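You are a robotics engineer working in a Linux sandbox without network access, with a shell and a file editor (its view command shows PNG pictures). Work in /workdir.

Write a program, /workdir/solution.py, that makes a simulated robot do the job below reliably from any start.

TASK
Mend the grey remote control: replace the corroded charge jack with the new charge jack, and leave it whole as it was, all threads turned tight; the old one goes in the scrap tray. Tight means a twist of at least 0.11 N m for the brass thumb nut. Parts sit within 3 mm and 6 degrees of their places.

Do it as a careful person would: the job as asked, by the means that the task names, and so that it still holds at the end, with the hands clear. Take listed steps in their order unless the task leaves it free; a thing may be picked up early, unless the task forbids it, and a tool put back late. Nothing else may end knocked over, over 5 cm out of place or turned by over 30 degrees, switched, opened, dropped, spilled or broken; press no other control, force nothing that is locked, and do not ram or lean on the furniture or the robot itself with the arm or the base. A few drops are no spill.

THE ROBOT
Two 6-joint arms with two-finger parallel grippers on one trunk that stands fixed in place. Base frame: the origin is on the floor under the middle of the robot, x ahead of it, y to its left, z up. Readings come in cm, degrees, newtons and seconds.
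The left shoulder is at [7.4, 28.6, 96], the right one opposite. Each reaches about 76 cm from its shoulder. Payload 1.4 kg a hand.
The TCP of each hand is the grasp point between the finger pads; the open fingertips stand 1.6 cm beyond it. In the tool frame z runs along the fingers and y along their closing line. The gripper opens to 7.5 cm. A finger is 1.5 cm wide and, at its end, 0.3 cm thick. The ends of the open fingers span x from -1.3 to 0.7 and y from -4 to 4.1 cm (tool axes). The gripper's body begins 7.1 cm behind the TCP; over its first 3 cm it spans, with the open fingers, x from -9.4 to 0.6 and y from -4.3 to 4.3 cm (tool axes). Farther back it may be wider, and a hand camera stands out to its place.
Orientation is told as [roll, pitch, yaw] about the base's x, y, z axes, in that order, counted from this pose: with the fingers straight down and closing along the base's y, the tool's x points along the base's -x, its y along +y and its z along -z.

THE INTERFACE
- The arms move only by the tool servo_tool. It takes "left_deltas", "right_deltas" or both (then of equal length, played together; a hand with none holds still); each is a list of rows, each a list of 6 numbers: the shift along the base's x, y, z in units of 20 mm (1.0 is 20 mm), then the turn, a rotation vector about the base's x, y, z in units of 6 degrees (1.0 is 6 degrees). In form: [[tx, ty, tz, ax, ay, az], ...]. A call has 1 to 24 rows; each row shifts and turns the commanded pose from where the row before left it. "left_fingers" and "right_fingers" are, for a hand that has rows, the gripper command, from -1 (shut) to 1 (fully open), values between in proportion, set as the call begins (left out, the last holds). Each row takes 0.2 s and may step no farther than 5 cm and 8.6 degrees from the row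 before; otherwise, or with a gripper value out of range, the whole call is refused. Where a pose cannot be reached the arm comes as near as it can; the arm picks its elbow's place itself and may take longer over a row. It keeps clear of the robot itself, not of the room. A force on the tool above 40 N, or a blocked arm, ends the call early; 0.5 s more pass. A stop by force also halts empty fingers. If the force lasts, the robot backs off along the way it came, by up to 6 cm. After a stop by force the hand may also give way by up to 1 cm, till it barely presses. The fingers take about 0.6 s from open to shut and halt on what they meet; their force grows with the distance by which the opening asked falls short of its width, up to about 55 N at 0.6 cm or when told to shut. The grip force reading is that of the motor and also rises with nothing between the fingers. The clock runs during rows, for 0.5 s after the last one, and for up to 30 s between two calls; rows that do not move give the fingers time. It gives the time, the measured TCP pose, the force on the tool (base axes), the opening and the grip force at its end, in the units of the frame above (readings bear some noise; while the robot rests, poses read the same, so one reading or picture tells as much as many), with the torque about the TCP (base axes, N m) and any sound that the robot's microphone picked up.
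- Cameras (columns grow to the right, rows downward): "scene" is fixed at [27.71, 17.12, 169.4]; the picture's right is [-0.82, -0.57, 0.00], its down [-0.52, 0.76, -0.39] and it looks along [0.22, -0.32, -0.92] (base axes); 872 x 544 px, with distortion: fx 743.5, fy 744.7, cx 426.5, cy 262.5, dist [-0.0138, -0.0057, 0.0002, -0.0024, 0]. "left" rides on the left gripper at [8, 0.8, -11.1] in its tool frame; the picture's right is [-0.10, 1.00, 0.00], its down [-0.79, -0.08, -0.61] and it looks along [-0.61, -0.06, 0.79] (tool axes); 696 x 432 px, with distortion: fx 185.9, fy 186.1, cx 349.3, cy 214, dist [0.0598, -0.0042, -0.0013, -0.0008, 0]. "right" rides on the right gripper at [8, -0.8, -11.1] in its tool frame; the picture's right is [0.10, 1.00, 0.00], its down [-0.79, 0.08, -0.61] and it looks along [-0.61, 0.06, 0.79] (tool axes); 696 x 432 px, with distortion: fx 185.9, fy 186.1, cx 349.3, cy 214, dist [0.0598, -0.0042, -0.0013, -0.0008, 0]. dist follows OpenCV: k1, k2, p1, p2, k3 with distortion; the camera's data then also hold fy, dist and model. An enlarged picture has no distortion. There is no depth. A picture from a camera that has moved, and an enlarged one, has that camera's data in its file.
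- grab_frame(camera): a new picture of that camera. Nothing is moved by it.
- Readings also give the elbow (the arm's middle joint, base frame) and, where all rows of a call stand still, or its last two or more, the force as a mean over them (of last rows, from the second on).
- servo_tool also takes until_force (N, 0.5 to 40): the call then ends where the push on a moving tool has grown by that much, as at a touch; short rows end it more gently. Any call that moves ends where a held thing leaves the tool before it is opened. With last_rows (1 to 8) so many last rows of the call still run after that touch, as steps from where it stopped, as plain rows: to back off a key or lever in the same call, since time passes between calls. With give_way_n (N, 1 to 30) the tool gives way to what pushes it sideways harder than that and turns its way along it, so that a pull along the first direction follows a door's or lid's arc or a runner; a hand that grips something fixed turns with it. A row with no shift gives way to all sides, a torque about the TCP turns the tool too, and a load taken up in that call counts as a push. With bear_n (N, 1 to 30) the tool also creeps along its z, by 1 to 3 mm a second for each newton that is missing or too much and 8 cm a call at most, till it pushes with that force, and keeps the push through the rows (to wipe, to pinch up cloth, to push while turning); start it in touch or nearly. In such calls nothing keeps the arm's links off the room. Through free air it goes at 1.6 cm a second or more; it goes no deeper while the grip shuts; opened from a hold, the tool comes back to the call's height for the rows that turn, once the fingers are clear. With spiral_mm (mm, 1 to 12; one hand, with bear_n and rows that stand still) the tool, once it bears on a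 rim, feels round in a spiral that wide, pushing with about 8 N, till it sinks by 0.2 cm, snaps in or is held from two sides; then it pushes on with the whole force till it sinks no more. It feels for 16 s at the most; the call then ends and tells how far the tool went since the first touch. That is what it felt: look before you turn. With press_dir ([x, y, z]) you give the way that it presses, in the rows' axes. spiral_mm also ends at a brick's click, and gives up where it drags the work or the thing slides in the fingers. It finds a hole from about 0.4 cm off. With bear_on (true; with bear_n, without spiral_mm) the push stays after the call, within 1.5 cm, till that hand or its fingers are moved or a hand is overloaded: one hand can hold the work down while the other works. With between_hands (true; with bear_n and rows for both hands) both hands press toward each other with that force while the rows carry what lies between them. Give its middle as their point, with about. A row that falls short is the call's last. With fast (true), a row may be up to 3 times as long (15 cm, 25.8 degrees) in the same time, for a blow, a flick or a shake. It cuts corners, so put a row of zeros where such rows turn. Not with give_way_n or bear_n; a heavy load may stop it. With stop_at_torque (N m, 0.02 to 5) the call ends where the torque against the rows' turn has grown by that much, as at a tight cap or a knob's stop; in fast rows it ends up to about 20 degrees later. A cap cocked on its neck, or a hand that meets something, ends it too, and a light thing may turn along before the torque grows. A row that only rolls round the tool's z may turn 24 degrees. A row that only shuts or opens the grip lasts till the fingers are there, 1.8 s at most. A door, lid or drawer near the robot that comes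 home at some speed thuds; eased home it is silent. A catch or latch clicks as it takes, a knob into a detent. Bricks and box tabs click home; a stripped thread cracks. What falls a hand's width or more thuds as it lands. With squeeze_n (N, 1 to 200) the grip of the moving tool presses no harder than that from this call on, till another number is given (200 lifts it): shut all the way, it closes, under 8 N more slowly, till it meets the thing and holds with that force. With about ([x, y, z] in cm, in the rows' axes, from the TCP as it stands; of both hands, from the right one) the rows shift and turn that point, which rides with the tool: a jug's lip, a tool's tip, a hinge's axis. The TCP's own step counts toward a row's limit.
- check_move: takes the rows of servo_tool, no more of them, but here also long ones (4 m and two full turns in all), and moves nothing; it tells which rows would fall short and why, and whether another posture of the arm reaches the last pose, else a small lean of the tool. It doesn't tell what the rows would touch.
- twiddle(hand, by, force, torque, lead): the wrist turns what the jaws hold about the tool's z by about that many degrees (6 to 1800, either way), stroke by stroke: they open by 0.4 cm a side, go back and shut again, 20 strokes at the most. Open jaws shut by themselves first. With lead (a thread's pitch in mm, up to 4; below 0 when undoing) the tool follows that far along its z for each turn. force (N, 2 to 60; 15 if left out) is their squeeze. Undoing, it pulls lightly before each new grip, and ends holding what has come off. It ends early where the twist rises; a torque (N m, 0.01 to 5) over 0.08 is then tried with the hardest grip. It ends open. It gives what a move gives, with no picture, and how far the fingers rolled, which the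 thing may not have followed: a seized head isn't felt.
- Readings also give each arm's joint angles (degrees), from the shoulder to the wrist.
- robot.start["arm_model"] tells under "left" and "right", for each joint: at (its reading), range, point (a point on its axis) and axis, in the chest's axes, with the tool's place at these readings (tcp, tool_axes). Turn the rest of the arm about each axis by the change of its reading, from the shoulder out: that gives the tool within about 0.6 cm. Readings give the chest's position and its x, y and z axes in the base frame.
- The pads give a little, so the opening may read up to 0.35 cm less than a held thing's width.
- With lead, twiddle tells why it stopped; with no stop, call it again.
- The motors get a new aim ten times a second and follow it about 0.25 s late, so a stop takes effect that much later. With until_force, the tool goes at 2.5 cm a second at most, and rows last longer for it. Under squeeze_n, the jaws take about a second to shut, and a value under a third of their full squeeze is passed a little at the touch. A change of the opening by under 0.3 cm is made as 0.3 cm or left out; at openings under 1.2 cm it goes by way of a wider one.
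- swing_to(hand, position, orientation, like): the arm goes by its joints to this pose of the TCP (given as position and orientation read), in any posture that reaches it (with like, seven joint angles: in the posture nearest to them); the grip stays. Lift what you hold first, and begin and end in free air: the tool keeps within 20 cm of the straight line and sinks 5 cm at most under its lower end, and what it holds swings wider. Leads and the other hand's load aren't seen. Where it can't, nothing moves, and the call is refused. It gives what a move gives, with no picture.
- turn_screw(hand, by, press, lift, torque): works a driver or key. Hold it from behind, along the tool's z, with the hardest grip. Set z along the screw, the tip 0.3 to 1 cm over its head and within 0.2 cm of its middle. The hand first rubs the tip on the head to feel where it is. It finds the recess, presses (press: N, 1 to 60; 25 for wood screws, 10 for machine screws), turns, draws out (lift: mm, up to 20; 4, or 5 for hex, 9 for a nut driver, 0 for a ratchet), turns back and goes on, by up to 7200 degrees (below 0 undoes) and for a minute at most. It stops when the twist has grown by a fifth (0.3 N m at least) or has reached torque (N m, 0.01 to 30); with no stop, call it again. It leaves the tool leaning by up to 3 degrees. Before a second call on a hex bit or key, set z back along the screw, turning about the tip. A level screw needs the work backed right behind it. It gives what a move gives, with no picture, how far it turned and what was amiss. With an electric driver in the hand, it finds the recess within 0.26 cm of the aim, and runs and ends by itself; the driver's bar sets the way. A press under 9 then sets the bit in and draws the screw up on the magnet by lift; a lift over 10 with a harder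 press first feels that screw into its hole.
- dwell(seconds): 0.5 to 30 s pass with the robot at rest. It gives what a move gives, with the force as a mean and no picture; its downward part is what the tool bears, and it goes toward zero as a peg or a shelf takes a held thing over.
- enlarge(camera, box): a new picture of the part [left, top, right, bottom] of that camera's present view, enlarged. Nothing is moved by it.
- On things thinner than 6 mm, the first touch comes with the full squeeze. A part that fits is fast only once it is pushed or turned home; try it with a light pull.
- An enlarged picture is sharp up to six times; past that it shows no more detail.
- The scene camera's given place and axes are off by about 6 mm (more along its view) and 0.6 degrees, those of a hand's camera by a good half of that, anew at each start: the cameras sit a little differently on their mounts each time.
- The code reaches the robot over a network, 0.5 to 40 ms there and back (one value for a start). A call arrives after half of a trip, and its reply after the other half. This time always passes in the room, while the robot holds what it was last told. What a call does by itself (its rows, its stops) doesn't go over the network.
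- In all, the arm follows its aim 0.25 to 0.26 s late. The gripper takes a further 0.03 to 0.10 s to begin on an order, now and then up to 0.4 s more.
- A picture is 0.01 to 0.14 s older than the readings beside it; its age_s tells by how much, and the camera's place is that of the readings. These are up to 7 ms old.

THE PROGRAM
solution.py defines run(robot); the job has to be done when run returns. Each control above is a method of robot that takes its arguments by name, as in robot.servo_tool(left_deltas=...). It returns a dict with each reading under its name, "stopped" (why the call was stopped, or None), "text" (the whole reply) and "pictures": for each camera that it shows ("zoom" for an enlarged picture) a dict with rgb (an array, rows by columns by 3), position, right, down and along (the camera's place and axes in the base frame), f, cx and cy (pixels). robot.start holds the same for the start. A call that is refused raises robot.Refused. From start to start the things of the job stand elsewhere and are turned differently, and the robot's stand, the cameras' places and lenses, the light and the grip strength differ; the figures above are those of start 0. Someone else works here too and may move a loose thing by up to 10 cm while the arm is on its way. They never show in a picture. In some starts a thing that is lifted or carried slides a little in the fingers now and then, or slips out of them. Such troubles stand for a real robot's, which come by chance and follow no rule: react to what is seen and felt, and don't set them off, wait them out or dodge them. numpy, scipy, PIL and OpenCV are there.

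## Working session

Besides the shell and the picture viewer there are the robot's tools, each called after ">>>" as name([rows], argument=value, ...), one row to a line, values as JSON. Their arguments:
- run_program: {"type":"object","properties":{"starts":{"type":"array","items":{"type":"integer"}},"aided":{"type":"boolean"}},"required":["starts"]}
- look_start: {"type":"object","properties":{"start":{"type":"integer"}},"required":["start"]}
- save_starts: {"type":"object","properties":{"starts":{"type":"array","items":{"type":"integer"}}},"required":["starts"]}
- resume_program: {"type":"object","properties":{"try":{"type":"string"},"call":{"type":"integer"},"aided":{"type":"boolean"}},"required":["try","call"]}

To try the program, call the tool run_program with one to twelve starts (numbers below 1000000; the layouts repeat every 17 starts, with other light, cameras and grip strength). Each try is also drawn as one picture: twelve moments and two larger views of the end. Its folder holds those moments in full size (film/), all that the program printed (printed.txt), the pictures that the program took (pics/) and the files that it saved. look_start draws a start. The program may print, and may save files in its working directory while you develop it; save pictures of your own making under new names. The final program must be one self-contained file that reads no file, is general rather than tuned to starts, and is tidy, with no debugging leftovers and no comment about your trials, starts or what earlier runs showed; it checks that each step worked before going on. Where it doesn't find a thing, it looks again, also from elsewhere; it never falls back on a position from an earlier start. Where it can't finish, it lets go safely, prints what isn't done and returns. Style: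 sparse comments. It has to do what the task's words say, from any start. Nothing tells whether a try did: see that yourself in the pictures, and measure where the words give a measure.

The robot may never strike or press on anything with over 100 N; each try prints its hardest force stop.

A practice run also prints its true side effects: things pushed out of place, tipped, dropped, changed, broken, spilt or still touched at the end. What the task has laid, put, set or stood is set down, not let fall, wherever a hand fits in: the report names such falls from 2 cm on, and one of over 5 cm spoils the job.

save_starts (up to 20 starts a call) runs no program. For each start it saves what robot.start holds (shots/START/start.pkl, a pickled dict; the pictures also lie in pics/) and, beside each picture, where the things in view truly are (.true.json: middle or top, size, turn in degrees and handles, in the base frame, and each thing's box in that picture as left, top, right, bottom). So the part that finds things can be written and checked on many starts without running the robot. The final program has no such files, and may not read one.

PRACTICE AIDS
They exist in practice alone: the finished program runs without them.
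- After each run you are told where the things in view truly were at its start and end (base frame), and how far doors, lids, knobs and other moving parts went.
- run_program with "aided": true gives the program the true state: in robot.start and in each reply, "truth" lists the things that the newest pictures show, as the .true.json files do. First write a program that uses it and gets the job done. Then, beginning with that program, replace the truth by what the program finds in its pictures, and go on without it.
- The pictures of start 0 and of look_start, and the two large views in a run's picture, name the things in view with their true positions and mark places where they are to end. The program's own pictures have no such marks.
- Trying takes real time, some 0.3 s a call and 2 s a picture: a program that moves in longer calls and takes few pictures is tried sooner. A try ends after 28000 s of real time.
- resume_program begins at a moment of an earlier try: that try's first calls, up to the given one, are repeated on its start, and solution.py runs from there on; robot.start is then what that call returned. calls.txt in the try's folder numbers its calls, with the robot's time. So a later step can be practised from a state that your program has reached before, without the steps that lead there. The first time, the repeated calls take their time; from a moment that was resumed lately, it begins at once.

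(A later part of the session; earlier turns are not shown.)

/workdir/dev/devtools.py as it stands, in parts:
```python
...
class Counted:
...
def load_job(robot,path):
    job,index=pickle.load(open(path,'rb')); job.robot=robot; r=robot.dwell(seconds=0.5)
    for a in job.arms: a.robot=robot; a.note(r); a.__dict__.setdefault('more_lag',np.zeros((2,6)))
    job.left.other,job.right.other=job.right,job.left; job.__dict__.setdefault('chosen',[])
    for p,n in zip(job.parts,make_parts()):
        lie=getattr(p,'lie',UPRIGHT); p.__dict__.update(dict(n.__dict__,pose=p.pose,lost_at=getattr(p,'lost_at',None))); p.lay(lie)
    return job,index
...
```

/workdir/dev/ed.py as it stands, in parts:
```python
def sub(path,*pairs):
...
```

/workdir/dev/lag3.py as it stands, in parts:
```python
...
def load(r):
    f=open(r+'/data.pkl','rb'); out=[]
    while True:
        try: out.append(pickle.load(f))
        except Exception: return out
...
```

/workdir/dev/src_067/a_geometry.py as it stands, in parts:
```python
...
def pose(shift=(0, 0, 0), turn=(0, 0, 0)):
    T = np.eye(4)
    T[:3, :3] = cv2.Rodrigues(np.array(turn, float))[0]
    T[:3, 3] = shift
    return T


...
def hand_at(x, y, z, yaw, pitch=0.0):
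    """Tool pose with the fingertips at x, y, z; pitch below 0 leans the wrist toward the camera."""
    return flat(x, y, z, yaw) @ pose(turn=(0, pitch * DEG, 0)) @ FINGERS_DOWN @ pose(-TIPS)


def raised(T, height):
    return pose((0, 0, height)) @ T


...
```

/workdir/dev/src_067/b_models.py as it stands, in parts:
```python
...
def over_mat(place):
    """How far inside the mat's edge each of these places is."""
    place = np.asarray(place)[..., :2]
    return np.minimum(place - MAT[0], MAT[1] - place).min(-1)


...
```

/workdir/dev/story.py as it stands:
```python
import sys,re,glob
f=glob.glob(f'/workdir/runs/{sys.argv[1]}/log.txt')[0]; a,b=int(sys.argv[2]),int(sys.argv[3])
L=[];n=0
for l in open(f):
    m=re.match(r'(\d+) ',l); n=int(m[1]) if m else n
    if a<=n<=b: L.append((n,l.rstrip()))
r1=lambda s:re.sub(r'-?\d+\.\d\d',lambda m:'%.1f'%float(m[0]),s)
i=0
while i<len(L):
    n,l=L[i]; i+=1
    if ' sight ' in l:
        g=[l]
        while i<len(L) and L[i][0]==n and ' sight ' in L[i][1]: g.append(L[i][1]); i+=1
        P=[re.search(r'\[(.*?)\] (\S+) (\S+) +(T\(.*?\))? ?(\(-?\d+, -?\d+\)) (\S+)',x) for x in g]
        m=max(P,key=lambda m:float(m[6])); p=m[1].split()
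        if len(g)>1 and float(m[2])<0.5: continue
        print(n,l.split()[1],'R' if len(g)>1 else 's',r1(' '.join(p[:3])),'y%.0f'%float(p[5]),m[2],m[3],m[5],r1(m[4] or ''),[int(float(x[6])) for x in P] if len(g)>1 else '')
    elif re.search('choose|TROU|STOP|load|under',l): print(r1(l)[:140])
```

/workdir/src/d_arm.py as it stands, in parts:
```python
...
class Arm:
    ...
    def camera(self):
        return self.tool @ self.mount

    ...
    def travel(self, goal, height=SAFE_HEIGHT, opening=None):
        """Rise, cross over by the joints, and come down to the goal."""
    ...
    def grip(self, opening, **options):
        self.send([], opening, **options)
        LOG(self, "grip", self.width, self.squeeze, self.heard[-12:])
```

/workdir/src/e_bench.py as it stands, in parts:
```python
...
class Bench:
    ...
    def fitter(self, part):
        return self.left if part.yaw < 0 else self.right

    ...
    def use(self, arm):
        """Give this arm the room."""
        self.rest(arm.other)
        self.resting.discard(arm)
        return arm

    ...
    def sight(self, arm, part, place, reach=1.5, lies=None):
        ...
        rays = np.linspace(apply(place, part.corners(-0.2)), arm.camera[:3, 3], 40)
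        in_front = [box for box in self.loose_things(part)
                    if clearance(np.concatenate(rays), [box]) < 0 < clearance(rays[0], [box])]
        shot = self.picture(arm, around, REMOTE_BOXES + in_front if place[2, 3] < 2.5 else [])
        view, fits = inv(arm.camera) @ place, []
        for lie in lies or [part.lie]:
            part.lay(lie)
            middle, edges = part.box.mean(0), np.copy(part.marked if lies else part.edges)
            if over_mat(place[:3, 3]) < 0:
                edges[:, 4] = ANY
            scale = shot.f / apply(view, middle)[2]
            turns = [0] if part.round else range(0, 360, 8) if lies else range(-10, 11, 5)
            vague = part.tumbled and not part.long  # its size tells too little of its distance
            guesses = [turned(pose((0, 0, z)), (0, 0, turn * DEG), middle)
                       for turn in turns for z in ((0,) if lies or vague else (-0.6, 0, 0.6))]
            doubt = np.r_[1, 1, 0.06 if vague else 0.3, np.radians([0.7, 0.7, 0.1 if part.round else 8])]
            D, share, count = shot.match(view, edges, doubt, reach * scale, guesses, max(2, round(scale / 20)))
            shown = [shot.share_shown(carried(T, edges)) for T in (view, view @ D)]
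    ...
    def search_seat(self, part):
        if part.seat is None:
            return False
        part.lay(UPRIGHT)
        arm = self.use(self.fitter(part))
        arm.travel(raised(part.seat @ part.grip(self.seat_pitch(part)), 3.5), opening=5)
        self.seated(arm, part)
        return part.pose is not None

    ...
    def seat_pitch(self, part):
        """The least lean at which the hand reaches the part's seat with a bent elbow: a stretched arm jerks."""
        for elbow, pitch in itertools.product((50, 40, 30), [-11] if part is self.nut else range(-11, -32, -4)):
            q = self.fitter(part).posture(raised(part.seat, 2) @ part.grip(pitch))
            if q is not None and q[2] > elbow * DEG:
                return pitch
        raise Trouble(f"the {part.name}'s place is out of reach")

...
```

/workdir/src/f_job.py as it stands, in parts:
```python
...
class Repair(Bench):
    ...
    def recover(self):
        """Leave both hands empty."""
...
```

```bash
cd /workdir && cat src/d_arm.py; cat dev/fuzz.py; cat dev/drv.sh; cat dev/show.py
```

```text
# ---------------------------------------------------------------- arms

class Chain:
    MOVING = [0, 1, 3, 4, 5, 6]

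    def __init__(self, model, chest):
        self.start = np.radians(model["at"])[self.MOVING]
        self.points = np.array(model["point"])[self.MOVING] + chest
        axes = np.array(model["axis"])[self.MOVING]
        self.axes = axes / norm(axes, axis=1, keepdims=True)
        self.home = frame(np.add(model["tcp"], chest), model["tool_axes"])
        self.low, self.high = np.radians(model["range"])[self.MOVING].T + [[4 * DEG], [-4 * DEG]]
        self.low[2] = 30 * DEG  # the elbow stays well bent
        self.neutral = np.array([25, 35, 80, 60, 90, 0]) * DEG

    def forward(self, q):
        """Tool pose and its Jacobian."""
        T, points, axes = np.eye(4), [], []
        for point, axis, angle in zip(self.points, self.axes, q - self.start):
            points.append(apply(T, point))
            axes.append(T[:3, :3] @ axis)
            joint = pose(turn=axis * angle)
            joint[:3, 3] = point - joint[:3, :3] @ point
            T = T @ joint
        T = T @ self.home
        return T, np.c_[np.cross(axes, T[:3, 3] - points), axes].T


def solve(forward, goal, q):
    """Joint angles at which forward gives the goal, or None."""
    for _ in range(30):
        T, J = forward(q)
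        error = gap(T, goal)
        if abs(error).max() < 1e-5:
            return q
        step = np.linalg.lstsq(J, error, rcond=None)[0]
        q = q + step * min(1, 0.4 / abs(step).max())
        q[2] = max(q[2], 20 * DEG)
    return None


def eased(n):
    return np.r_[np.arange(1, n), n - 0.4, n - 0.1, n] / n


SAFE_HEIGHT = 11.5


class Arm:
    STIFFNESS = np.array([8000, 8000, 8000, 1000, 1000, 1000])  # N cm per radian
    JERK = np.array([0.14, 0.2, 0.3, 0.07, 0.05, 0.1]) * DEG  # scatter of a small move
    LAG = np.array([[0.6, 0.53, 0.88, 1.25, 1.1, 0.95], [0.6, 0.33, 1.1, 1.25, 1.1, 0.95]]) * DEG  # for each way
    LAG_PER_CM = np.outer([0.024, 0.043], [0, 1, 0, 0, 0, 0]) * DEG  # of reach
    SUBSETS = [np.array(s) for s in itertools.product((False, True), repeat=6) if any(s)]

    def __init__(self, robot, name):
        start = robot.start
        self.robot, self.name = robot, name
        self.side = 1 if name == "left" else -1
        self.chain = Chain(start["arm_model"][name], start["chest position"])
        self.q, self.heard = self.chain.start, ""
        self.note(start)
        self.command = self.read
        self.wide = Shot(start["pictures"][name])
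        self.mount = self.given_mount = inv(self.read) @ self.wide.given
        self.more_lag = np.zeros((2, 6))
        self.locate(np.eye(4))
        self.other = self.load = self.held = None
        self.aim = self.way = self.push = None

    def note(self, reply):
        get = lambda key: np.array(reply[f"{self.name}_{key}"], float)
        turn = Rotation.from_euler("xyz", get("orientation"), degrees=True).as_rotvec()
        self.read = pose(get("position"), turn) @ FINGERS_DOWN
        told = np.radians(get("joint angles"))[Chain.MOVING]
        exact = solve(self.chain.forward, self.read, told)
        self.q = told if exact is None else exact
        self.width, self.squeeze = float(get("grip_width")), float(get("grip_force"))
        self.force, self.torque = get("ft_force"), get("wrist_torque")
        self.heard += str(reply.get("heard") or "")
        self.reply = reply  # LOG
        return reply

    # Where the tool truly is: the readings, plus joint offsets learnt from pictures.

    def locate(self, work):
        self.to_work = inv(work)
        self.bias = np.zeros(10)
        self.bias_doubt = np.diag(np.r_[np.full(6, 2 * DEG), 2, 2, 0.7, 5 * DEG] ** 2)
        self.trim = np.eye(4)
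        self.fixes = []

    def modelled(self, q, bias):
        T, J = self.chain.forward(q + bias[:6])
        W = pose(bias[6:9], (0, 0, bias[9])) @ self.to_work
        return W @ T, np.r_[W[:3, :3] @ J[:3], W[:3, :3] @ J[3:]]

    def true(self, q):
        T, J = self.modelled(q, self.bias)
        return T @ self.trim, J

    @property
    def tool(self):
        return self.true(self.q)[0]

    @property
    def camera(self):
        return self.tool @ self.mount

    @property
    def empty(self):
        return not self.load or self.width < self.load.core.min() - 0.4

    def learn(self, q, camera):
        tool, before, P = camera @ inv(self.mount), self.bias, self.bias_doubt
        for _ in range(3):
            T = self.modelled(q, self.bias)[0]
            H = np.array([gap(T, self.modelled(q, self.bias + d)[0]) for d in 1e-4 * np.eye(10)]).T / 1e-4
            gain = P @ H.T @ inv(H @ P @ H.T + np.diag(spread(0.1, 0.25) ** 2))
            self.bias = before + gain @ (gap(T, tool) + H @ (self.bias - before))
        drift = np.r_[np.full(6, 0.03 * DEG), 0.02, 0.02, 0, 0.03 * DEG]
        self.bias_doubt = P - gain @ H @ P + np.diag(drift ** 2)
        self.trim = inv(self.modelled(q, self.bias)[0]) @ tool
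        self.fixes.append((q, camera))

    def zoom(self, points, masked=True):
        """An enlarged picture of these points, given in the tool's frame, with the hand at rest."""
        uv = np.clip(self.wide.pixels(apply(inv(self.mount), points)), 0, self.wide.size)
        half = np.maximum(np.ptp(uv, axis=0) / 2, self.wide.size / 12)
        middle = np.clip((uv.max(0) + uv.min(0)) / 2, half, self.wide.size - half)
        box = [int(v) for v in (*(middle - half), *(middle + half))]
        take = lambda: Shot(self.robot.enlarge(camera=self.name, box=box)["pictures"]["zoom"])
        shot = take()
        if norm(gap(self.read @ self.given_mount, shot.given)[:3]) > 0.08:
            LOG(self, "moving", gap(self.read @ self.given_mount, shot.given))
            self.note(self.robot.dwell(seconds=0.5))
            shot = take()
            self.given_mount = inv(self.read) @ shot.given
        if masked:
            self.mask(shot)
        return shot

    def mask(self, shot):
        for outline in finger_outlines(self.width):
            shot.hide(apply(inv(self.mount), outline), hull=False)
        shot.hide(apply(inv(self.mount), corners((-9.4, -4.6, -13), (0.7, 4.6, -6.6))))

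    def fix(self):
        """Find the tool's true pose from the remote's edges, if they are in view."""
        view, edges = inv(self.mount), carried(inv(self.tool), REMOTE_EDGES)
        self.wide.clear[:] = 1
        self.mask(self.wide)
        keep, uv, _ = self.wide.visible(carried(view, edges))
        near = edges[keep, 0][(abs(uv - self.wide.centre + (0, 30)) < (200, 130)).all(1)]
        tracking = self.fixes and len(near) > 100 and norm((self.fixes[-1][1] - self.camera)[:3, 3]) < 5
        if keep.sum() < 150 and not tracking or self.camera[2, 3] < 12:
            return False
        for wide_search in (False, True) if tracking or self.fixes and len(near) > 170 else (True, True):
            if wide_search:
                shot = self.zoom(np.concatenate([edges[keep, 0] + c for c in corners((-3, -3, 0), (3, 3, 0))]))
                guesses = [pose((0, 0, z), (0, 0, a * DEG)) for z in range(-2, 3) for a in range(-12, 13, 3)]
                search = spread(3, 4), 0.25 * shot.f, guesses
            else:
                shot = self.zoom(np.concatenate([near + 0.5, near - 0.5]))
                search = spread(0.5, 0.5), 0.05 * shot.f
            if self.load:
                shot.hide(apply(view @ self.held, self.load.corners()))
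            D, share, count = shot.match(view, edges, *search)
            for _ in range(3 if wide_search else int(share < 0.65)):
                tilts = [raised(turned(D, (a * DEG, b * DEG, 0), apply(D, edges[:, 0].mean(0))), z / 6)
                         for a, b, z in itertools.product((-4, 0, 4), repeat=3)]
                again = shot.match(view, edges, search[0], 0.06 * shot.f, tilts)
                if again[1] > share + 0.02:
                    D, share, count = again
            LOG(self, "fix", gap(np.eye(4), D), share, count, shot)
            needed = (150 if wide_search else 85) if tracking else 120 if self.fixes else 220
            if share > 0.5 and count > needed:
                self.learn(self.q, self.tool @ inv(D) @ self.mount)
                return True
        return False

    def find_fingers(self):
        """Correct the camera's place on the hand from where it sees the open fingers."""
        shot = self.zoom(corners((-1, -5.5, -3), (1.5, 5.5, 2.5)), masked=False)
        guesses = [pose(self.mount[:3, 2] * d) for d in np.arange(-1.2, 1.3, 0.3)]
        D, share, _ = shot.match(inv(self.mount), finger_edges(self.width), spread(1, 0.15), 0.08 * shot.f, guesses)
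        LOG(self, "fingers", gap(np.eye(4), D), share, _, shot)
        if share > 0.6:
            self.mount, fixes = inv(D) @ self.mount, self.fixes
            self.locate(inv(self.to_work))
            for q, camera in fixes:
                self.learn(q, camera)
        return share > 0.6

    # Moving: every joint sticks until its command leads by that joint's lag.

    def posture(self, goal, q=None):
        q = solve(self.true, goal, self.chain.neutral if q is None else q)
        return q if q is not None and (q >= self.chain.low).all() and (q <= self.chain.high).all() else None

    def reaches(self, goal):
        """Whether the arm gets there without folding up on itself."""
        postures = (self.posture(raised(goal, height)) for height in (-1, 3))
        return all(q is not None and q[2] < 150 * DEG and q[3] > -70 * DEG for q in postures)

    def leant(self, T, degrees):
        """The pose with the wrist leant toward the shoulder."""
        tips = apply(T, TIPS)
        axis = np.cross(UP, apply(self.to_work, self.chain.points[0]) - tips)
        return turned(T, axis / norm(axis) * degrees * DEG, tips)

    def nearest(self, goal):
        """The goal, leant a little if the arm would have to stretch for it."""
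        for degrees in range(15):
            q = solve(self.true, self.leant(goal, degrees), self.q)
            if q is not None and q[2] > self.chain.low[2] - 2 * DEG:
                return self.leant(goal, degrees)
        return goal

    def above(self, T, height):
        """A posture with the fingertips over those of T, at this height or more."""
        T = raised(T, max(0, height - apply(T, TIPS)[2]))
        for share, degrees in itertools.product((0, 0.2, 0.5), (*range(0, 50, 6), -12, -24, -36)):
            q = self.posture(self.leant(turned(T, (0, 0, -share * yaw_of(T) * DEG), apply(T, TIPS)), degrees))
            if q is not None:
                return q
        raise Trouble(f"a place is out of the {self.name} arm's reach")

    def send(self, commands, opening=None, **options):
        rows = []
        longest = np.array([4.5, 8.2 * DEG]) * (3 if options.get("fast") else 1)
        for q in commands:
            T = self.chain.forward(q)[0]
            step = gap(self.command, T)
            n = int((norm(step.reshape(2, 3), axis=1) / longest).max()) + 1
            rows += [(step / n / spread(2, 6)).tolist()] * n
            self.command = T
        if opening is not None:
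            options[f"{self.name}_fingers"] = float(np.clip(opening / 3.75 - 1, -1, 1))
        rows = rows or [[0.0] * 6]
        for i in range(0, len(rows), 24):
            reply = self.note(self.robot.servo_tool(**{f"{self.name}_deltas": rows[i:i + 24]}, **options))
            why = reply["stopped"] or next((key for key in reply if "out of reach" in key), None)
            if why:
                LOG(self, "STOP", why, self.force, self.width, self.heard[-12:])
                for arm in (self, self.other):
                    arm.note(reply)
                    arm.command = arm.read
                    arm.anchor()
                raise (Jolt if "force" in why else Trouble)(f"the {self.name} arm stopped: {why}")

    def anchor(self):
        """Set the command outright, where the hand is: summed rows drift, and a stop loses it."""
        self.aim, T = None, self.chain.forward(self.at_ease(self.q))[0]
        angles = Rotation.from_matrix((T @ FINGERS_DOWN)[:3, :3]).as_euler("xyz", degrees=True)
        with contextlib.suppress(self.robot.Refused):
            before = self.read  # LOG
            self.note(self.robot.swing_to(hand=self.name, position=T[:3, 3].tolist(), orientation=angles.tolist(),
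                                          like=np.insert(self.q / DEG, 2, 0).tolist()))
            LOG(self, "anchor", gap(before, self.read), self.reply["stopped"] or "")
            self.command = T

    def lead(self, q, way):
        """The command's lead for joints going this way (-1 to 1 each)."""
        reach = norm((self.chain.forward(q)[0][:3, 3] - self.chain.points[0])[:2])
        lag = self.LAG + self.LAG_PER_CM * reach + self.more_lag
        return (lag[0] - lag[1]) / 2 + way * lag.mean(0)

    def at_ease(self, q):
        return q + self.lead(q, 0) + self.strain(q)

    def strain(self, q, force=(0, 0, 0), twist=0.0, point=TIPS):
        """The further lead that bears the load and exerts a force (N) and a twist (N m)."""
        T, J = self.true(q)
        force = np.add(force, (0, 0, self.load.weight if self.load else 0))
        torque = np.cross(T[:3, :3] @ point, force) + (0, 0, 100 * twist)
        return J.T @ np.r_[force, torque] / self.STIFFNESS

    def follow(self, path, learn=False, force=(0, 0, 0), **options):
        """Run through joint postures, then take the strain off the joints."""
        aim, ways, commands = self.q, [np.zeros(6)], []
        for q in path:
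            going = (abs(q - aim) > self.JERK / 2) | ((q - aim) * ways[-1] > 0)
            ways.append(np.where(going, np.sign(q - aim), ways[-1]))
            lead = self.lead(q, ways[-1]) + self.strain(q, force)
            if len(path) > 1 and not commands:
                commands.append(aim + lead)
            aim = np.where(going, q, aim)
            commands.append(aim + lead)
        before = self.q  # LOG
        self.aim, way = None, ways[-1]
        self.send(commands + commands[-1:] * 2 + [self.at_ease(aim)], **options)
        LOG(self, "DATA", before, path, commands[-1], way, learn)
        if learn:
            steady = (np.array(ways[-5:]) * way >= 0).all(0)
            short = np.clip(0.5 * (aim - self.q) * way, -0.2 * DEG, 0.2 * DEG) * steady
            self.more_lag = np.clip(self.more_lag + short * [way > 0, way < 0], -0.7 * DEG, 0.7 * DEG)

    def line_to(self, goal, step, q):
        """Postures along a straight line, slowing toward its end."""
        start = self.true(q)[0]
        way = gap(start, goal)
        n = int(max(norm(way[:3]) / step, norm(way[3:]) / (7 * DEG))) + 1
        path = []
        for share in eased(n):
            q = solve(self.true, advanced(start, way * share), q)
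            if q is None:
                raise Trouble(f"a place is out of the {self.name} arm's reach")
            path.append(q)
        return path

    def go(self, goal, step=1.5, **options):
        self.follow(self.line_to(self.nearest(goal), step, self.q), **options)
        LOG(self, "go", gap(self.tool, goal), self.heard[-12:])

    def travel(self, goal, height=SAFE_HEIGHT, opening=None):
        """Rise, cross over by the joints, and come down to the goal."""
        self.anchor()
        here, there = apply(self.tool, TIPS), apply(goal, TIPS)
        if norm((there - here)[:2]) < 1.2 and norm(gap(self.tool, goal)[3:]) < 10 * DEG:
            height = max(here[2], there[2])
        up, over = self.above(self.tool, height), self.above(goal, height)
        n = int(abs((over - up) / (np.array([4, 4, 5, 7, 7, 7]) * DEG)).max()) + 1
        path = self.line_to(self.true(up)[0], 1.5, self.q)
        if opening is not None and here[2] < 8.5:  # the fingers only open once they are clear
            self.follow(path)
            path = []
        for share in eased(n):
            q = up + (over - up) * share
            T = self.true(q)[0]
            path.append(q if apply(T, TIPS)[2] > height - 0.3 else self.above(T, height))
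        if there[2] < height:
            path += self.line_to(self.true(self.above(goal, 0))[0], 1.5, over)
        self.follow(path, True, opening=opening)
        LOG(self, "travel", gap(self.tool, goal), self.heard[-12:])

    def drive(self, stages, point=TIPS):
        """Move in contact. A stage is a goal, the force to exert there and a number of rows."""
        if self.aim is None:
            self.aim, self.way, self.push = self.q, np.zeros(6), self.strain(self.q)
        commands = []
        for goal, force, rows in stages:
            q = self.line_to(goal, 5, self.aim)[-1]
            step, push = q - self.aim, self.strain(q, force, point=point)
            self.way = np.where(abs(step) > 0.15 * DEG, np.sign(step), self.way * (0, 1, 1, 0, 0, 0))
            commands += list(np.linspace(self.aim + self.push, q + push, rows + 1)[1:] + self.lead(q, self.way))
            self.aim, self.push = q, push
        self.send(commands + commands[-1:])
        LOG(self, "drive", gap(goal, self.tool), force, self.force, self.width, self.heard[-12:])

    def bears(self, stages, point=TIPS):
        """Drive where a part may give suddenly; false if the jolt stopped the move."""
        with contextlib.suppress(Jolt):
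            self.drive(stages, point)
            return True
        return False

    def jacobian(self, point):
        T, J = self.true(self.q)
        J[:3] += np.cross(J[3:].T, T[:3, :3] @ point).T
        return J

    def straight_pull(self):
        """A pull of 1 N upward, aimed so that the hand springs nearly straight up when it comes free."""
        J = self.jacobian(TIPS)[:3]
        force = np.linalg.solve(J / self.STIFFNESS @ J.T, UP)
        return force / force[2] * (0.7, 0.7, 1)

    def relax(self):
        self.aim = None
        self.send([self.at_ease(self.q)])

    def miss(self, goal, point):
        return gap(self.tool @ pose(point), goal @ pose(point))

    def nudge(self, goal, slack, point):
        """One small move, by those joints that give the best chance of ending within the slack."""
        A, wanted = self.jacobian(point) / slack[:, None], self.miss(goal, point) / slack
        options = []
        for moving in self.SUBSETS:
            step = np.zeros(6)
            B = A[:, moving]
            step[moving] = np.linalg.solve(B.T @ B + np.diag((0.03 * norm(B, axis=0)) ** 2), B.T @ wanted)
            step[abs(step) < self.JERK / 2] = 0
            scatter = np.hypot(norm(A * (step != 0) * (self.JERK + 0.03 * abs(step)), axis=1), 0.2)
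            left = abs(A @ step - wanted)
            options.append(((log_ndtr((1 - left) / scatter) + log_ndtr((1 + left) / scatter)).sum(), step))
        step = max(options, key=lambda option: option[0])[1]
        before = self.q  # LOG
        self.follow([self.q + step], True)
        LOG(self, "nudge", self.miss(goal, point), step / DEG, (self.q - before) / DEG)

    def settle(self, goal, slack, point=TIPS, tries=6):
        for _ in range(tries):
            if (abs(self.miss(goal, point)) < slack).all():
                return True
            self.nudge(goal, slack, point)
        return (abs(self.miss(goal, point)) < slack).all()

    def align(self, goal, slack, point=TIPS, looks=5):
        """Settle on the goal until a picture confirms it."""
        goal = self.nearest(goal)
        for _ in range(looks):
            self.fix()
            if (abs(self.miss(goal, point)) < slack).all():
                return True
            self.settle(goal, 0.8 * slack, point, 3)
        return False

    def grip(self, opening, **options):
        self.send([], opening, **options)
        LOG(self, "grip", self.width, self.squeeze, self.heard[-12:])


import sys; sys.path.insert(0,'/workdir/dev')
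from lib import *
import lib, random
def run(robot):
    rnd=random.Random(str(robot.start['left_position'])+str(robot.start['left_ft_force'])+'a'); plan={}
    send,close_on,steps=Arm.send,Repair.close_on,Repair.steps
    def my_send(self,commands,*a,**k):
        send(self,commands,*a,**k)
        t=apply(self.tool,TIPS)
        if commands and t[2]<9.5 and abs(t[0])<2 and -2<t[1]<14 and 'stop' in plan:
            plan['stop']-=1
            if plan['stop']<0:
                del plan['stop']; LOG(self,'INJECT',t)
                for arm in (self,self.other): arm.note(self.reply); arm.command=arm.read; arm.anchor()
                raise Jolt('injected')
    def my_close(self,arm,part,goal,grip,squeeze=35):
        if 'miss' in plan:
            plan['miss']-=1
            if plan['miss']<0:
                del plan['miss']; LOG(arm,'INJECT miss'); arm.grip(0,squeeze_n=squeeze); arm.grip(part.across(grip)+1.2); part.lose(part.pose); raise Trouble('miss')
        close_on(self,arm,part,goal,grip,squeeze)
    def my_steps(self):
        def wrap(i,f):
            first=[1]
            def g():
                if first:
                    first.pop(); plan.clear()
                    if 0<i<9:
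                        if i in(1,2,3,4,8) and rnd.random()<.5: plan['miss']=rnd.randrange(10) if i in(1,8) else 0
                        else: plan['stop']=rnd.randrange({1:30,2:6,3:12,4:13,5:14,6:12,7:10,8:45}[i])
                f()
            return g
        return [(t,wrap(i,f)) for i,(t,f) in enumerate(steps(self))]
    Arm.send,Repair.close_on,Repair.steps=my_send,my_close,my_steps
    dev_run(robot,attempts=5)
#!/bin/bash
# drv.sh "args of dev_run"
cat > /workdir/solution.py <<EOT
import sys; sys.path.insert(0,'/workdir/dev')
from lib import *
def run(robot): dev_run(robot,$1)
EOT
# show.py RUN selector(python expr on n,tag,h) cols scale
import sys,glob; sys.path.insert(0,'/workdir/dev')
from mfit import *
def shots(run):
    f=open(sorted(glob.glob(f'/workdir/runs/{run}*/shots.pkl'),key=len)[0],'rb')
    while True:
        try: yield pickle.load(f)
        except Exception: return
def toshot(d):
    s=Shot(dict(rgb=cv2.imdecode(d['jpg'],1),f=d['f'],cx=d['centre'][0],cy=d['centre'][1],position=(0,0,0),right=(1,0,0),down=(0,1,0),along=(0,0,1))); s.clear=cv2.imdecode(d['clear'],0); s.view=inv(d['tool']@d['mount']); return s
def draw(d,marks=True):
    im=np.ascontiguousarray((255*(cv2.imdecode(d['jpg'],1)/255)**.75).astype(np.uint8)[...,::-1])
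    if d['last'] and marks:
        for u in d['last']['uv']: cv2.circle(im,(int(round(u[0])),int(round(u[1]))),1,(0,255,0),-1)
    cv2.putText(im,'%d %s %s %s'%(d['n'],d['h'][0],d['tag'],'%.2f'%d['last']['r'][1] if d['last'] else ''),(4,22),0,.8,(0,255,255),2); return im
if __name__=='__main__':
    D=[d for r in sys.argv[1].split(',') for d in shots(r) if eval(sys.argv[2],dict(d,share=d['last']['r'][1] if d['last'] else 0))]; print(len(D),[d['n'] for d in D])
    sheet([draw(d) for d in D[:24]],int(sys.argv[3]),sc=float(sys.argv[4]))
```

```bash
cd /workdir && cat dev/lib.py | head -120; ls runs/071_start500; python dev/story.py 071_start500 261 300 | cut -c1-220 | head -70
```

```text
import glob
for _f in sorted(glob.glob('/workdir/src/*.py'))+['/workdir/dev/devtools.py']:
    exec(compile(open(_f).read(),_f,'exec'))
calls.txt
data.pkl
film
film.png
job0.pkl
job152.pkl
job165.pkl
job193.pkl
job206.pkl
job22.pkl
job251.pkl
job261.pkl
job502.pkl
job746.pkl
job86.pkl
job862.pkl
job999.pkl
log.txt
pics
printed.txt
shots.pkl
solution.py
TROUBLE miss
268 l s 0.4 12.6 3.8 y0 0.25 1.00 (0, 0) T(-0.1 12.3 3.3 y-0 t0) 
295 l R 20.9 -30.9 -0.4 y21 0.58 0.69 (0, 0) T(-0.1 12.3 3.3 y-0 t0) [8, -12]
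```

```bash
cd /workdir && cat dev/devtools.py; for s in 500:268 503:272 505:274 506:275; do python dev/story.py 071_start${s%:*} $((${s#*:}-10)) $((${s#*:}+6)) | cut -c1-200; done; python dev/show.py 071_start500,071_start503,071_start505,071_start506 "260<n<280 and tag=='sight'" 2 0.7
```

```text
# development-only helpers, exec'd after the src files
import pickle, time
np.set_printoptions(precision=2, suppress=True, linewidth=220)
class Counted:
    def __init__(s,robot,n=0): s.r=robot; s.n=n; s.start=robot.start; s.Refused=robot.Refused; s.truth={}; s.see(robot.start)
    def see(s,r):
        for t in r.get('truth') or []:
            if 'centre' in t: s.truth[t['name']]=t
    def __getattr__(s,k):
        f=getattr(s.r,k)
        def g(**kw):
            s.n+=1; r=f(**kw); s.see(r); return r
        return g
def LOG(arm,tag,*a):
    out=[]
    if tag=='DATA':
        T,J=arm.chain.forward(arm.q)
        pickle.dump(dict(n=getattr(arm.robot,'n',0),h=arm.name,a=a,q=arm.q,T=T,J=J,w=arm.width,sq=arm.squeeze,F=arm.force,M=arm.torque),DATAF); DATAF.flush(); return
    for i,v in enumerate(a):
        if isinstance(v,Shot): keep_shot(arm,v,tag); continue
        if i==0 and isinstance(v,np.ndarray) and v.shape==(6,): v=v/spread(1,1)
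        if isinstance(v,np.ndarray) and v.shape==(4,4): v=np.r_[v[:3,3],Rotation.from_matrix(v[:3,:3]).as_euler('xyz',degrees=True)]
        out.append('['+' '.join('%.2f'%x for x in v.ravel())+']' if isinstance(v,np.ndarray) else '%.2f'%v if isinstance(v,float) else str(v))
    print(getattr(arm.robot,'n',''),arm.name[0],tag,*out,file=LOGF,flush=True)
LOGF=open('log.txt','a'); DATAF=open('data.pkl','ab')
def save_state(robot,*arms,**extra):
    d=dict(arms={a.name:{k:(v.__dict__ if k in('chain','wide') else v) for k,v in a.__dict__.items() if k not in('robot','reply','load')} for a in arms},extra=extra)
    pickle.dump(d,open(f'state{robot.n}.pkl','wb')); print('state',robot.n)
def load_state(robot,path):
    d=pickle.load(open(path,'rb')); out=[]
    for n,s in d['arms'].items():
        a=Arm.__new__(Arm); a.__dict__.update(s); a.robot=robot; a.load=None
        for k,c in (('chain',Chain),('wide',Shot)): o=c.__new__(c); o.__dict__.update(s[k]); setattr(a,k,o)
        a.aim=None; a.chain.neutral=np.array([25,35,80,60,90,0])*DEG; out.append(a)
    r=robot.dwell(seconds=0.5)
    for a in out: a.note(r)
    return (*out,d['extra'])
KEPT=[]
def keep(arm,shot,tag=''):
    KEPT.append(dict(n=arm.robot.n,tag=tag,h=arm.name,pic=dict(rgb=shot.rgb.astype(np.uint8),f=shot.f,cx=shot.centre[0],cy=shot.centre[1],free=shot.clear>0),tool=arm.tool,mount=arm.mount,w=arm.width))
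    pickle.dump(KEPT,open('kept.pkl','wb'))
def snap(arm,pts,tag=''): keep(arm,arm.zoom(apply(inv(arm.tool),pts)),tag)
def brief(r): return ' | '.join(l for l in r['text'].split('\n') if not any(k in l for k in ('elbow','chest','joint angles','position','orientation')))
NAMES={'thumb nut':'brass thumb nut','pack clamp':'red pack clamp','battery pack':'yellow battery pack','corroded jack':'corroded charge jack','new jack':'new charge jack','scrap tray':'scrap tray'}
def TRUTH(arm,part):
    T=arm.robot.truth; t=T.get(NAMES[part.name]); r=T.get('grey remote control')
    if not t or not r: return ''
    W=flat(*r['centre'][:2],75.2,r['yaw']+90)@pose((-6,-4.17,0))
    P=inv(W)@flat(*t['centre'],t['yaw']+90)@pose(-part.box.mean(0))
    return 'T(%.2f %.2f %.2f y%.0f t%d)'%(*P[:3,3],yaw_of(P),t['tilt'])
def save_job(job,index):
    rb=job.robot; job.robot=None
    for a in job.arms: a.robot=None; a.reply=None
    pickle.dump((job,index),open(f'job{rb.n}.pkl','wb'))
    job.robot=rb
    for a in job.arms: a.robot=rb
def load_job(robot,path):
    job,index=pickle.load(open(path,'rb')); job.robot=robot; r=robot.dwell(seconds=0.5)
    for a in job.arms: a.robot=robot; a.note(r); a.__dict__.setdefault('more_lag',np.zeros((2,6)))
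    job.left.other,job.right.other=job.right,job.left; job.__dict__.setdefault('chosen',[])
    for p,n in zip(job.parts,make_parts()):
        lie=getattr(p,'lie',UPRIGHT); p.__dict__.update(dict(n.__dict__,pose=p.pose,lost_at=getattr(p,'lost_at',None))); p.lay(lie)
    return job,index
def dev_run(robot,resume=None,stop=99,attempts=4,skip=()):
    import traceback,os
    robot=Counted(robot,int(resume.split('job')[-1][:-4]) if resume else 0); t0=time.time()
    job,first=load_job(robot,'/workdir/runs/'+resume) if resume else (Repair(robot),0)
    out=[]
    try:
        for i,(title,step) in enumerate(job.steps()):
            if i<first or i>stop or i in skip: continue
            save_job(job,i); print('=====',i,title,robot.n,file=LOGF); out.append(f'{i}@{robot.n}')
            for k in range(attempts):
                try:
                    if k or (i==first and resume): job.recover()
                    step(); break
                except Trouble as e: out.append(f'[{robot.n} {e}]'); print('TROUBLE',e,file=LOGF); save_job(job,i)
            else: out.append('GAVE UP'); break
    except Exception: out.append(traceback.format_exc()[-900:])
    print(*out,'real %.0fs'%(time.time()-t0))

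def keep_shot(arm,s,tag):
    d=dict(jpg=cv2.imencode('.jpg',s.rgb.astype(np.uint8),[1,95,cv2.IMWRITE_JPEG_SAMPLING_FACTOR,cv2.IMWRITE_JPEG_SAMPLING_FACTOR_444])[1],clear=cv2.imencode('.png',s.clear)[1],f=s.f,centre=s.centre,tool=arm.tool,mount=arm.mount,w=arm.width,held=arm.held,tag=tag,n=arm.robot.n,h=arm.name,last=getattr(s,'last',None))
    pickle.dump(d,SHOTF); SHOTF.flush()
SHOTF=open('shots.pkl','ab')
_match=Shot.match
def _m(s,view,edges,*a,**k):
    r=_match(s,view,edges,*a,**k); s.last=dict(view=view,edges=edges.astype(np.float32) if len(edges)!=len(REMOTE_EDGES) else None,a=a,r=r,uv=s.visible(carried(view@r[0],edges))[1].astype(np.float32)); return r
Shot.match=_m
TROUBLE miss
268 l s 0.4 12.6 3.8 y0 0.25 1.00 (0, 0) T(-0.1 12.3 3.3 y-0 t0) 
TROUBLE miss
272 l s -0.4 12.6 3.7 y-5 0.21 1.00 (0, 0) T(0.0 12.3 3.3 y-0 t0) 
TROUBLE miss
274 l s 0.1 12.2 3.6 y0 0.32 1.00 (0, 0) T(-0.1 12.3 3.3 y-0 t0) 
TROUBLE miss
275 l s 0.0 12.1 3.5 y2 0.33 1.00 (0, 0) T(0.0 12.3 3.3 y-0 t0) 
7 [268, 274, 276, 272, 279, 274, 275]
```

View /tmp/k.png

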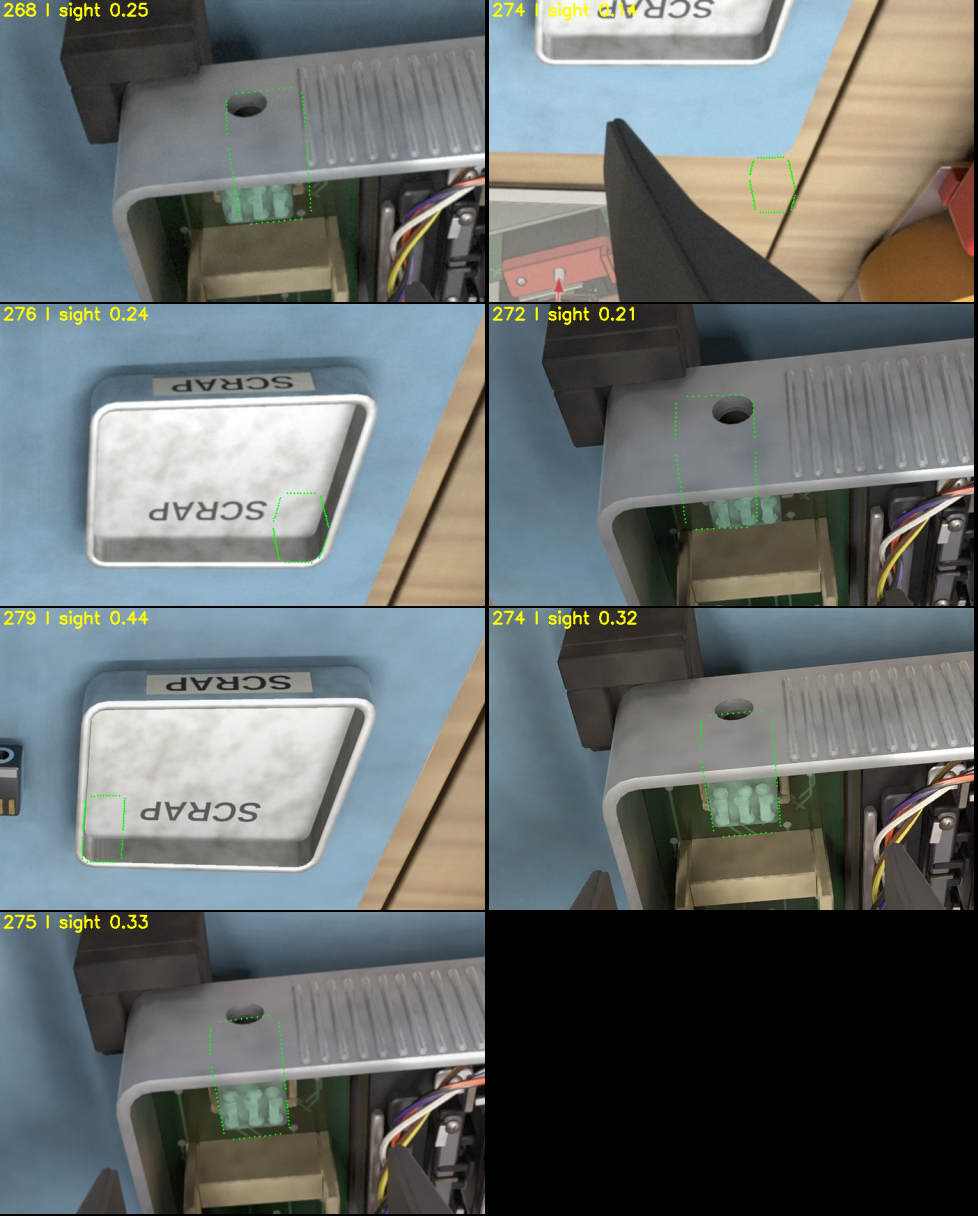

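```bash
cd /workdir && cat dev/ed.py && python - <<'E'
import sys; sys.path.insert(0,'dev')
from ed import *
sub('src/e_bench.py',
'''        arm = self.use(self.fitter(part))
        arm.travel(raised(part.seat @ part.grip(self.seat_pitch(part)), 3.5), opening=5)
''','''        arm, view = self.use(self.fitter(part)), raised(part.seat @ part.grip(self.seat_pitch(part)), 3.5)
        if part in (self.old, self.new):  # the camera must be inside the case's end wall
            view = hand_at(0, 4, 10, part.yaw)
        arm.travel(view, opening=5)
''',
'''            if over_mat(place[:3, 3]) < 0:
''','''            if over_mat(place[:3, 3]) < 0 or 2.5 < place[2, 3] < 4:  # not seen against the mat's blue
''')
E
cat runs/070_*/printed.txt | cut -c1-200; ls -d runs/070*
cat > solution.py <<'E'
import sys; sys.path.insert(0,'/workdir/dev')
from lib import *
import json
def run(robot):
    key=[round(v,1) for v in robot.start['left_position']]
    cands=json.load(open('/workdir/dev/cands.json'))
    best=min(cands,key=lambda c: norm(pickle.load(open('/workdir/runs/'+c,'rb'))[0].left.read[:3,3]-key))
    robot=Counted(robot,int(best.split('job')[-1][:-4]))
    job,i=load_job(robot,'/workdir/runs/'+best)
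    job.recover()
    for p in (job.old,job.new):
        print(best,i,p.name,job.search_seat(p),None if p.pose is None else p.pose[:3,3],job.left.camera[:3,3])
E
ls runs/070_*/job*.pkl | tr '\n' ' '
```

```text
def sub(path,*pairs):
    p='/workdir/src/'+path if '/' not in path else path; s=open(p).read()
    for a,b in zip(pairs[::2],pairs[1::2]):
        if isinstance(a,tuple):
            i=s.index(a[0]); j=s.index(a[1],i+1) if a[1] else len(s); s=s[:i]+b+s[j:]
        else:
            assert s.count(a)==1,(s.count(a),a); s=s.replace(a,b)
    open(p,'w').write(s)
0@0 1@26 2@142 3@171 4@220 5@267 6@336 real 826s
0@0 1@22 2@137 3@165 4@215 5@259 6@299 real 791s
0@0 1@24 2@150 3@175 4@221 5@266 6@332 real 878s
0@0 1@22 2@141 3@165 4@213 5@256 6@330 real 837s
0@0 1@24 2@134 3@161 4@208 5@256 6@339 real 941s
0@0 1@23 2@135 3@163 4@216 5@266 6@327 real 827s
runs/070_start408
runs/070_start412
runs/070_start413
runs/070_start415
runs/070_start416
runs/070_start432
runs/070_start408/job0.pkl runs/070_start408/job142.pkl runs/070_start408/job171.pkl runs/070_start408/job220.pkl runs/070_start408/job26.pkl runs/070_start408/job267.pkl runs/070_start408/job336.pkl runs/070_start412/job0.pkl runs/070_start412/job137.pkl runs/070_start412/job165.pkl runs/070_start412/job215.pkl runs/070_start412/job22.pkl runs/070_start412/job259.pkl runs/070_start412/job299.pkl runs/070_start413/job0.pkl runs/070_start413/job150.pkl runs/070_start413/job175.pkl runs/070_start413/job221.pkl runs/070_start413/job24.pkl runs/070_start413/job266.pkl runs/070_start413/job332.pkl runs/070_start415/job0.pkl runs/070_start415/job141.pkl runs/070_start415/job165.pkl runs/070_start415/job213.pkl runs/070_start415/job22.pkl runs/070_start415/job256.pkl runs/070_start415/job330.pkl runs/070_start416/job0.pkl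 runs/070_start416/job134.pkl runs/070_start416/job161.pkl runs/070_start416/job208.pkl runs/070_start416/job24.pkl runs/070_start416/job256.pkl runs/070_start416/job339.pkl runs/070_start432/job0.pkl runs/070_start432/job135.pkl runs/070_start432/job163.pkl runs/070_start432/job216.pkl runs/070_start432/job23.pkl runs/070_start432/job266.pkl runs/070_start432/job327.pkl 
```

```bash
cd /workdir && python - <<'E'
import json
json.dump(['071_start500/job261.pkl','071_start503/job265.pkl','071_start505/job267.pkl','071_start506/job268.pkl','070_start408/job336.pkl','070_start415/job330.pkl','070_start413/job266.pkl','070_start416/job208.pkl'],open('dev/cands.json','w'))
E
```

```text
(no output)
```

>>> resume_program(try="071_start500", call=261, aided=true)

```text
start 500: the program ran to its end; ended at 436 s after 12 calls; force stops 0; side effects: none; picture: runs/072_start500/film.png
truly, at the start (base frame, cm): yellow battery pack middle [41.9, -12.1, 81.5], turned -90.0 degrees; red pack clamp middle [41.9, -18.3, 82.4], turned -90.0 degrees; new charge jack middle [44.1, -1.1, 75.9], turned 178.0 degrees; brass thumb nut middle [41.9, -20.4, 83.2], turned -90.0 degrees; scrap tray top [52.0, 3.3, 75.6], turned -90.0 degrees; grey remote control middle [47.9, -16.2, 79.4], turned -90.0 degrees; repair board middle [47.5, -18.2, 76.2], turned -90.0 degrees; scrap tray middle [52.0, 3.3, 76.1], turned -90.0 degrees
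truly, at the end (base frame, cm): yellow battery pack middle [35.0, 3.5, 76.6], turned -90.0 degrees; red pack clamp middle [38.0, -37.5, 76.1], turned -90.0 degrees; new charge jack middle [44.1, -1.1, 75.9], turned 178.0 degrees; brass thumb nut middle [48.4, -38.3, 75.9], turned -11.0 degrees; corroded charge jack middle [41.8, -8.1, 79.2], turned -90.0 degrees; scrap tray top [52.0, 3.3, 75.6], turned -90.0 degrees; grey remote control middle [47.9, -16.2, 79.4], turned -90.0 degrees; repair board middle [47.5, -18.2, 76.2], turned -90.0 degrees; scrap tray middle [52.0, 3.3, 76.1], turned -90.0 degrees; repair leaflet middle [75.4, -14.6, 87.3], turned -90.0 degrees
truly, parts that move: brown carton right bottom flap turns from 90 (shut) to 0 (open) degrees: -0 at the start, -0 to -0 on the way, -0 at the end; brown carton back bottom flap turns from 90 (shut) to 0 (open) degrees: 0 at the start, 0 to 0 on the way, 0 at the end; brown carton front bottom flap turns from 90 (shut) to 0 (open) degrees: 0 at the start, 0 to 0 on the way, 0 at the end; brown carton back wall turns from 90 (shut) to 0 (open) degrees: 178 at the start, 178 to 178 on the way, 178 at the end; brown carton right wall turns from 90 (shut) to 0 (open) degrees: 2 at the start, 2 to 2 on the way, 2 at the end; brown carton left bottom flap turns from 90 (shut) to 0 (open) degrees: 0 at the start, 0 to 0 on the way, 0 at the end; brown carton left wall turns from 90 (shut) to 0 (open) degrees: 2 at the start, 2 to 2 on the way, 2 at the end; brown carton right top flap turns from 90 (shut) to 0 (open) degrees: -0 at the start, -0 to -0 on the way, -0 at the end
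071_start500/job261.pkl 4 corroded jack True [ 0.1  12.15  2.98] [-1.82 15.88 18.49]
071_start500/job261.pkl 4 new jack True [-0.04 12.38  3.73] [-1.82 15.75 18.48]
```

>>> resume_program(try="070_start415", call=330, aided=true)

```text
start 415: the program ran to its end; ended at 544 s after 12 calls; force stops 0; side effects: none; picture: runs/073_start415/film.png
truly, at the start (base frame, cm): yellow battery pack middle [41.9, -12.1, 81.5], turned -90.0 degrees; red pack clamp middle [41.9, -18.3, 82.4], turned -90.0 degrees; new charge jack middle [44.1, -1.1, 75.9], turned 178.0 degrees; brass thumb nut middle [41.9, -20.4, 83.2], turned -90.0 degrees; scrap tray top [52.0, 3.3, 75.6], turned -90.0 degrees; grey remote control middle [47.9, -16.2, 79.4], turned -90.0 degrees; repair board middle [47.5, -18.2, 76.2], turned -90.0 degrees; scrap tray middle [52.0, 3.3, 76.1], turned -90.0 degrees
truly, at the end (base frame, cm): yellow battery pack middle [35.1, 3.3, 76.6], turned -90.0 degrees; red pack clamp middle [38.0, -37.4, 76.1], turned -91.0 degrees; new charge jack middle [41.8, -8.0, 79.2], turned -90.0 degrees; brass thumb nut middle [47.9, -38.3, 75.9], turned -10.0 degrees; corroded charge jack middle [52.1, 2.4, 76.3], turned -90.0 degrees; scrap tray top [52.0, 3.3, 75.6], turned -90.0 degrees; grey remote control middle [47.8, -16.1, 79.4], turned -90.0 degrees; repair board middle [47.5, -18.2, 76.2], turned -90.0 degrees; scrap tray middle [52.0, 3.3, 76.1], turned -90.0 degrees; repair leaflet middle [75.4, -14.6, 87.3], turned -90.0 degrees
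truly, parts that move: brown carton right bottom flap turns from 90 (shut) to 0 (open) degrees: -0 at the start, -0 to -0 on the way, -0 at the end; brown carton back bottom flap turns from 90 (shut) to 0 (open) degrees: 0 at the start, 0 to 0 on the way, 0 at the end; brown carton front bottom flap turns from 90 (shut) to 0 (open) degrees: 0 at the start, 0 to 0 on the way, 0 at the end; brown carton back wall turns from 90 (shut) to 0 (open) degrees: 178 at the start, 178 to 178 on the way, 178 at the end; brown carton right wall turns from 90 (shut) to 0 (open) degrees: 2 at the start, 2 to 2 on the way, 2 at the end; brown carton left bottom flap turns from 90 (shut) to 0 (open) degrees: 0 at the start, 0 to 0 on the way, 0 at the end; brown carton back top flap turns from 90 (shut) to 0 (open) degrees: 0 at the start, 0 to 0 on the way, 0 at the end
070_start415/job330.pkl 6 corroded jack True [-0.14 11.91  4.08] [-2.34 15.83 18.73]
070_start415/job330.pkl 6 new jack True [-0.02 12.31  3.26] [-2.38 15.93 19.1 ]
```

```bash
cd /workdir && grep -h -E "sight|fix" runs/072*/log.txt runs/073*/log.txt | cut -c1-170; python dev/show.py 072,073 "tag=='sight'" 2 0.7
```

```text
268 l fix [-0.15 0.16 -0.14 -0.18 -0.03 -0.20] 0.81 318
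269 l sight corroded jack [0.10 12.15 2.98 -0.01 -1.04 0.05] 0.89 0.74 T(-0.10 12.27 3.30 y-0 t0) (0, 0) 41.00
272 l fix [-0.06 0.01 -0.01 -0.07 0.05 0.04] 0.82 324
273 l sight new jack [-0.04 12.38 3.73 -0.07 -0.02 0.21] 0.78 0.79 T(2.20 19.27 0.00 y-92 t0) (0, 0) 34.00
337 l fix [-0.08 0.17 -0.21 -0.26 -0.03 -0.15] 0.76 293
338 l sight corroded jack [-0.14 11.91 4.08 -0.02 0.06 0.00] 0.71 1.00  (0, 0) 30.00
341 l fix [-0.04 -0.06 -0.04 0.03 -0.07 -0.02] 0.78 306
342 l sight new jack [-0.02 12.31 3.26 -0.09 0.31 0.04] 0.75 1.00 T(0.00 12.27 3.30 y-0 t0) (0, 0) 38.00
4 [269, 273, 338, 342]
```

View /tmp/k.png

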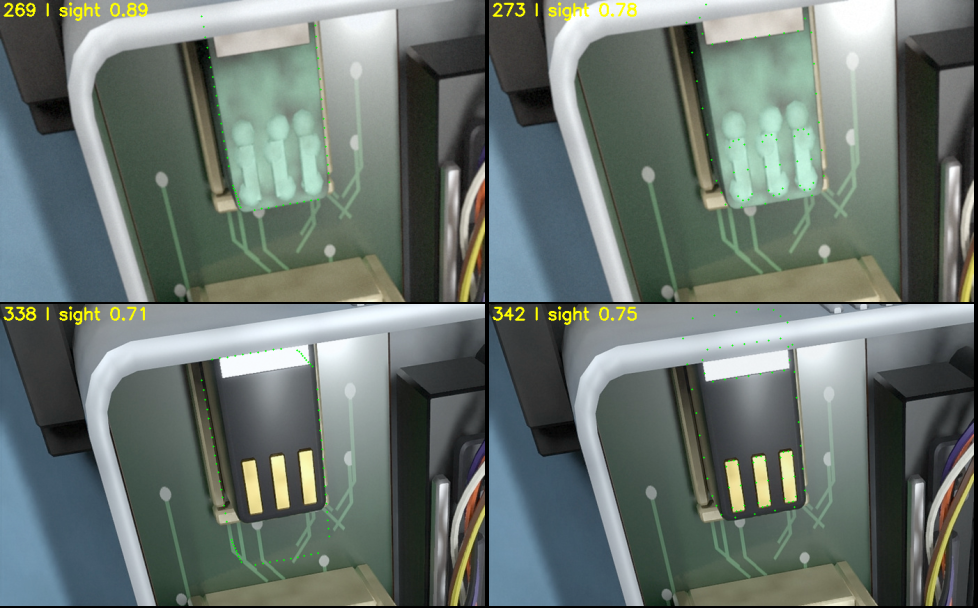

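```bash
cd /workdir && python - <<'E'
import sys; sys.path.insert(0,'dev')
from ed import *
sub('e_bench.py','hand_at(0, 4, 10, part.yaw)','hand_at(1, 2.5, 10, part.yaw)')
E
```

```text
(no output)
```

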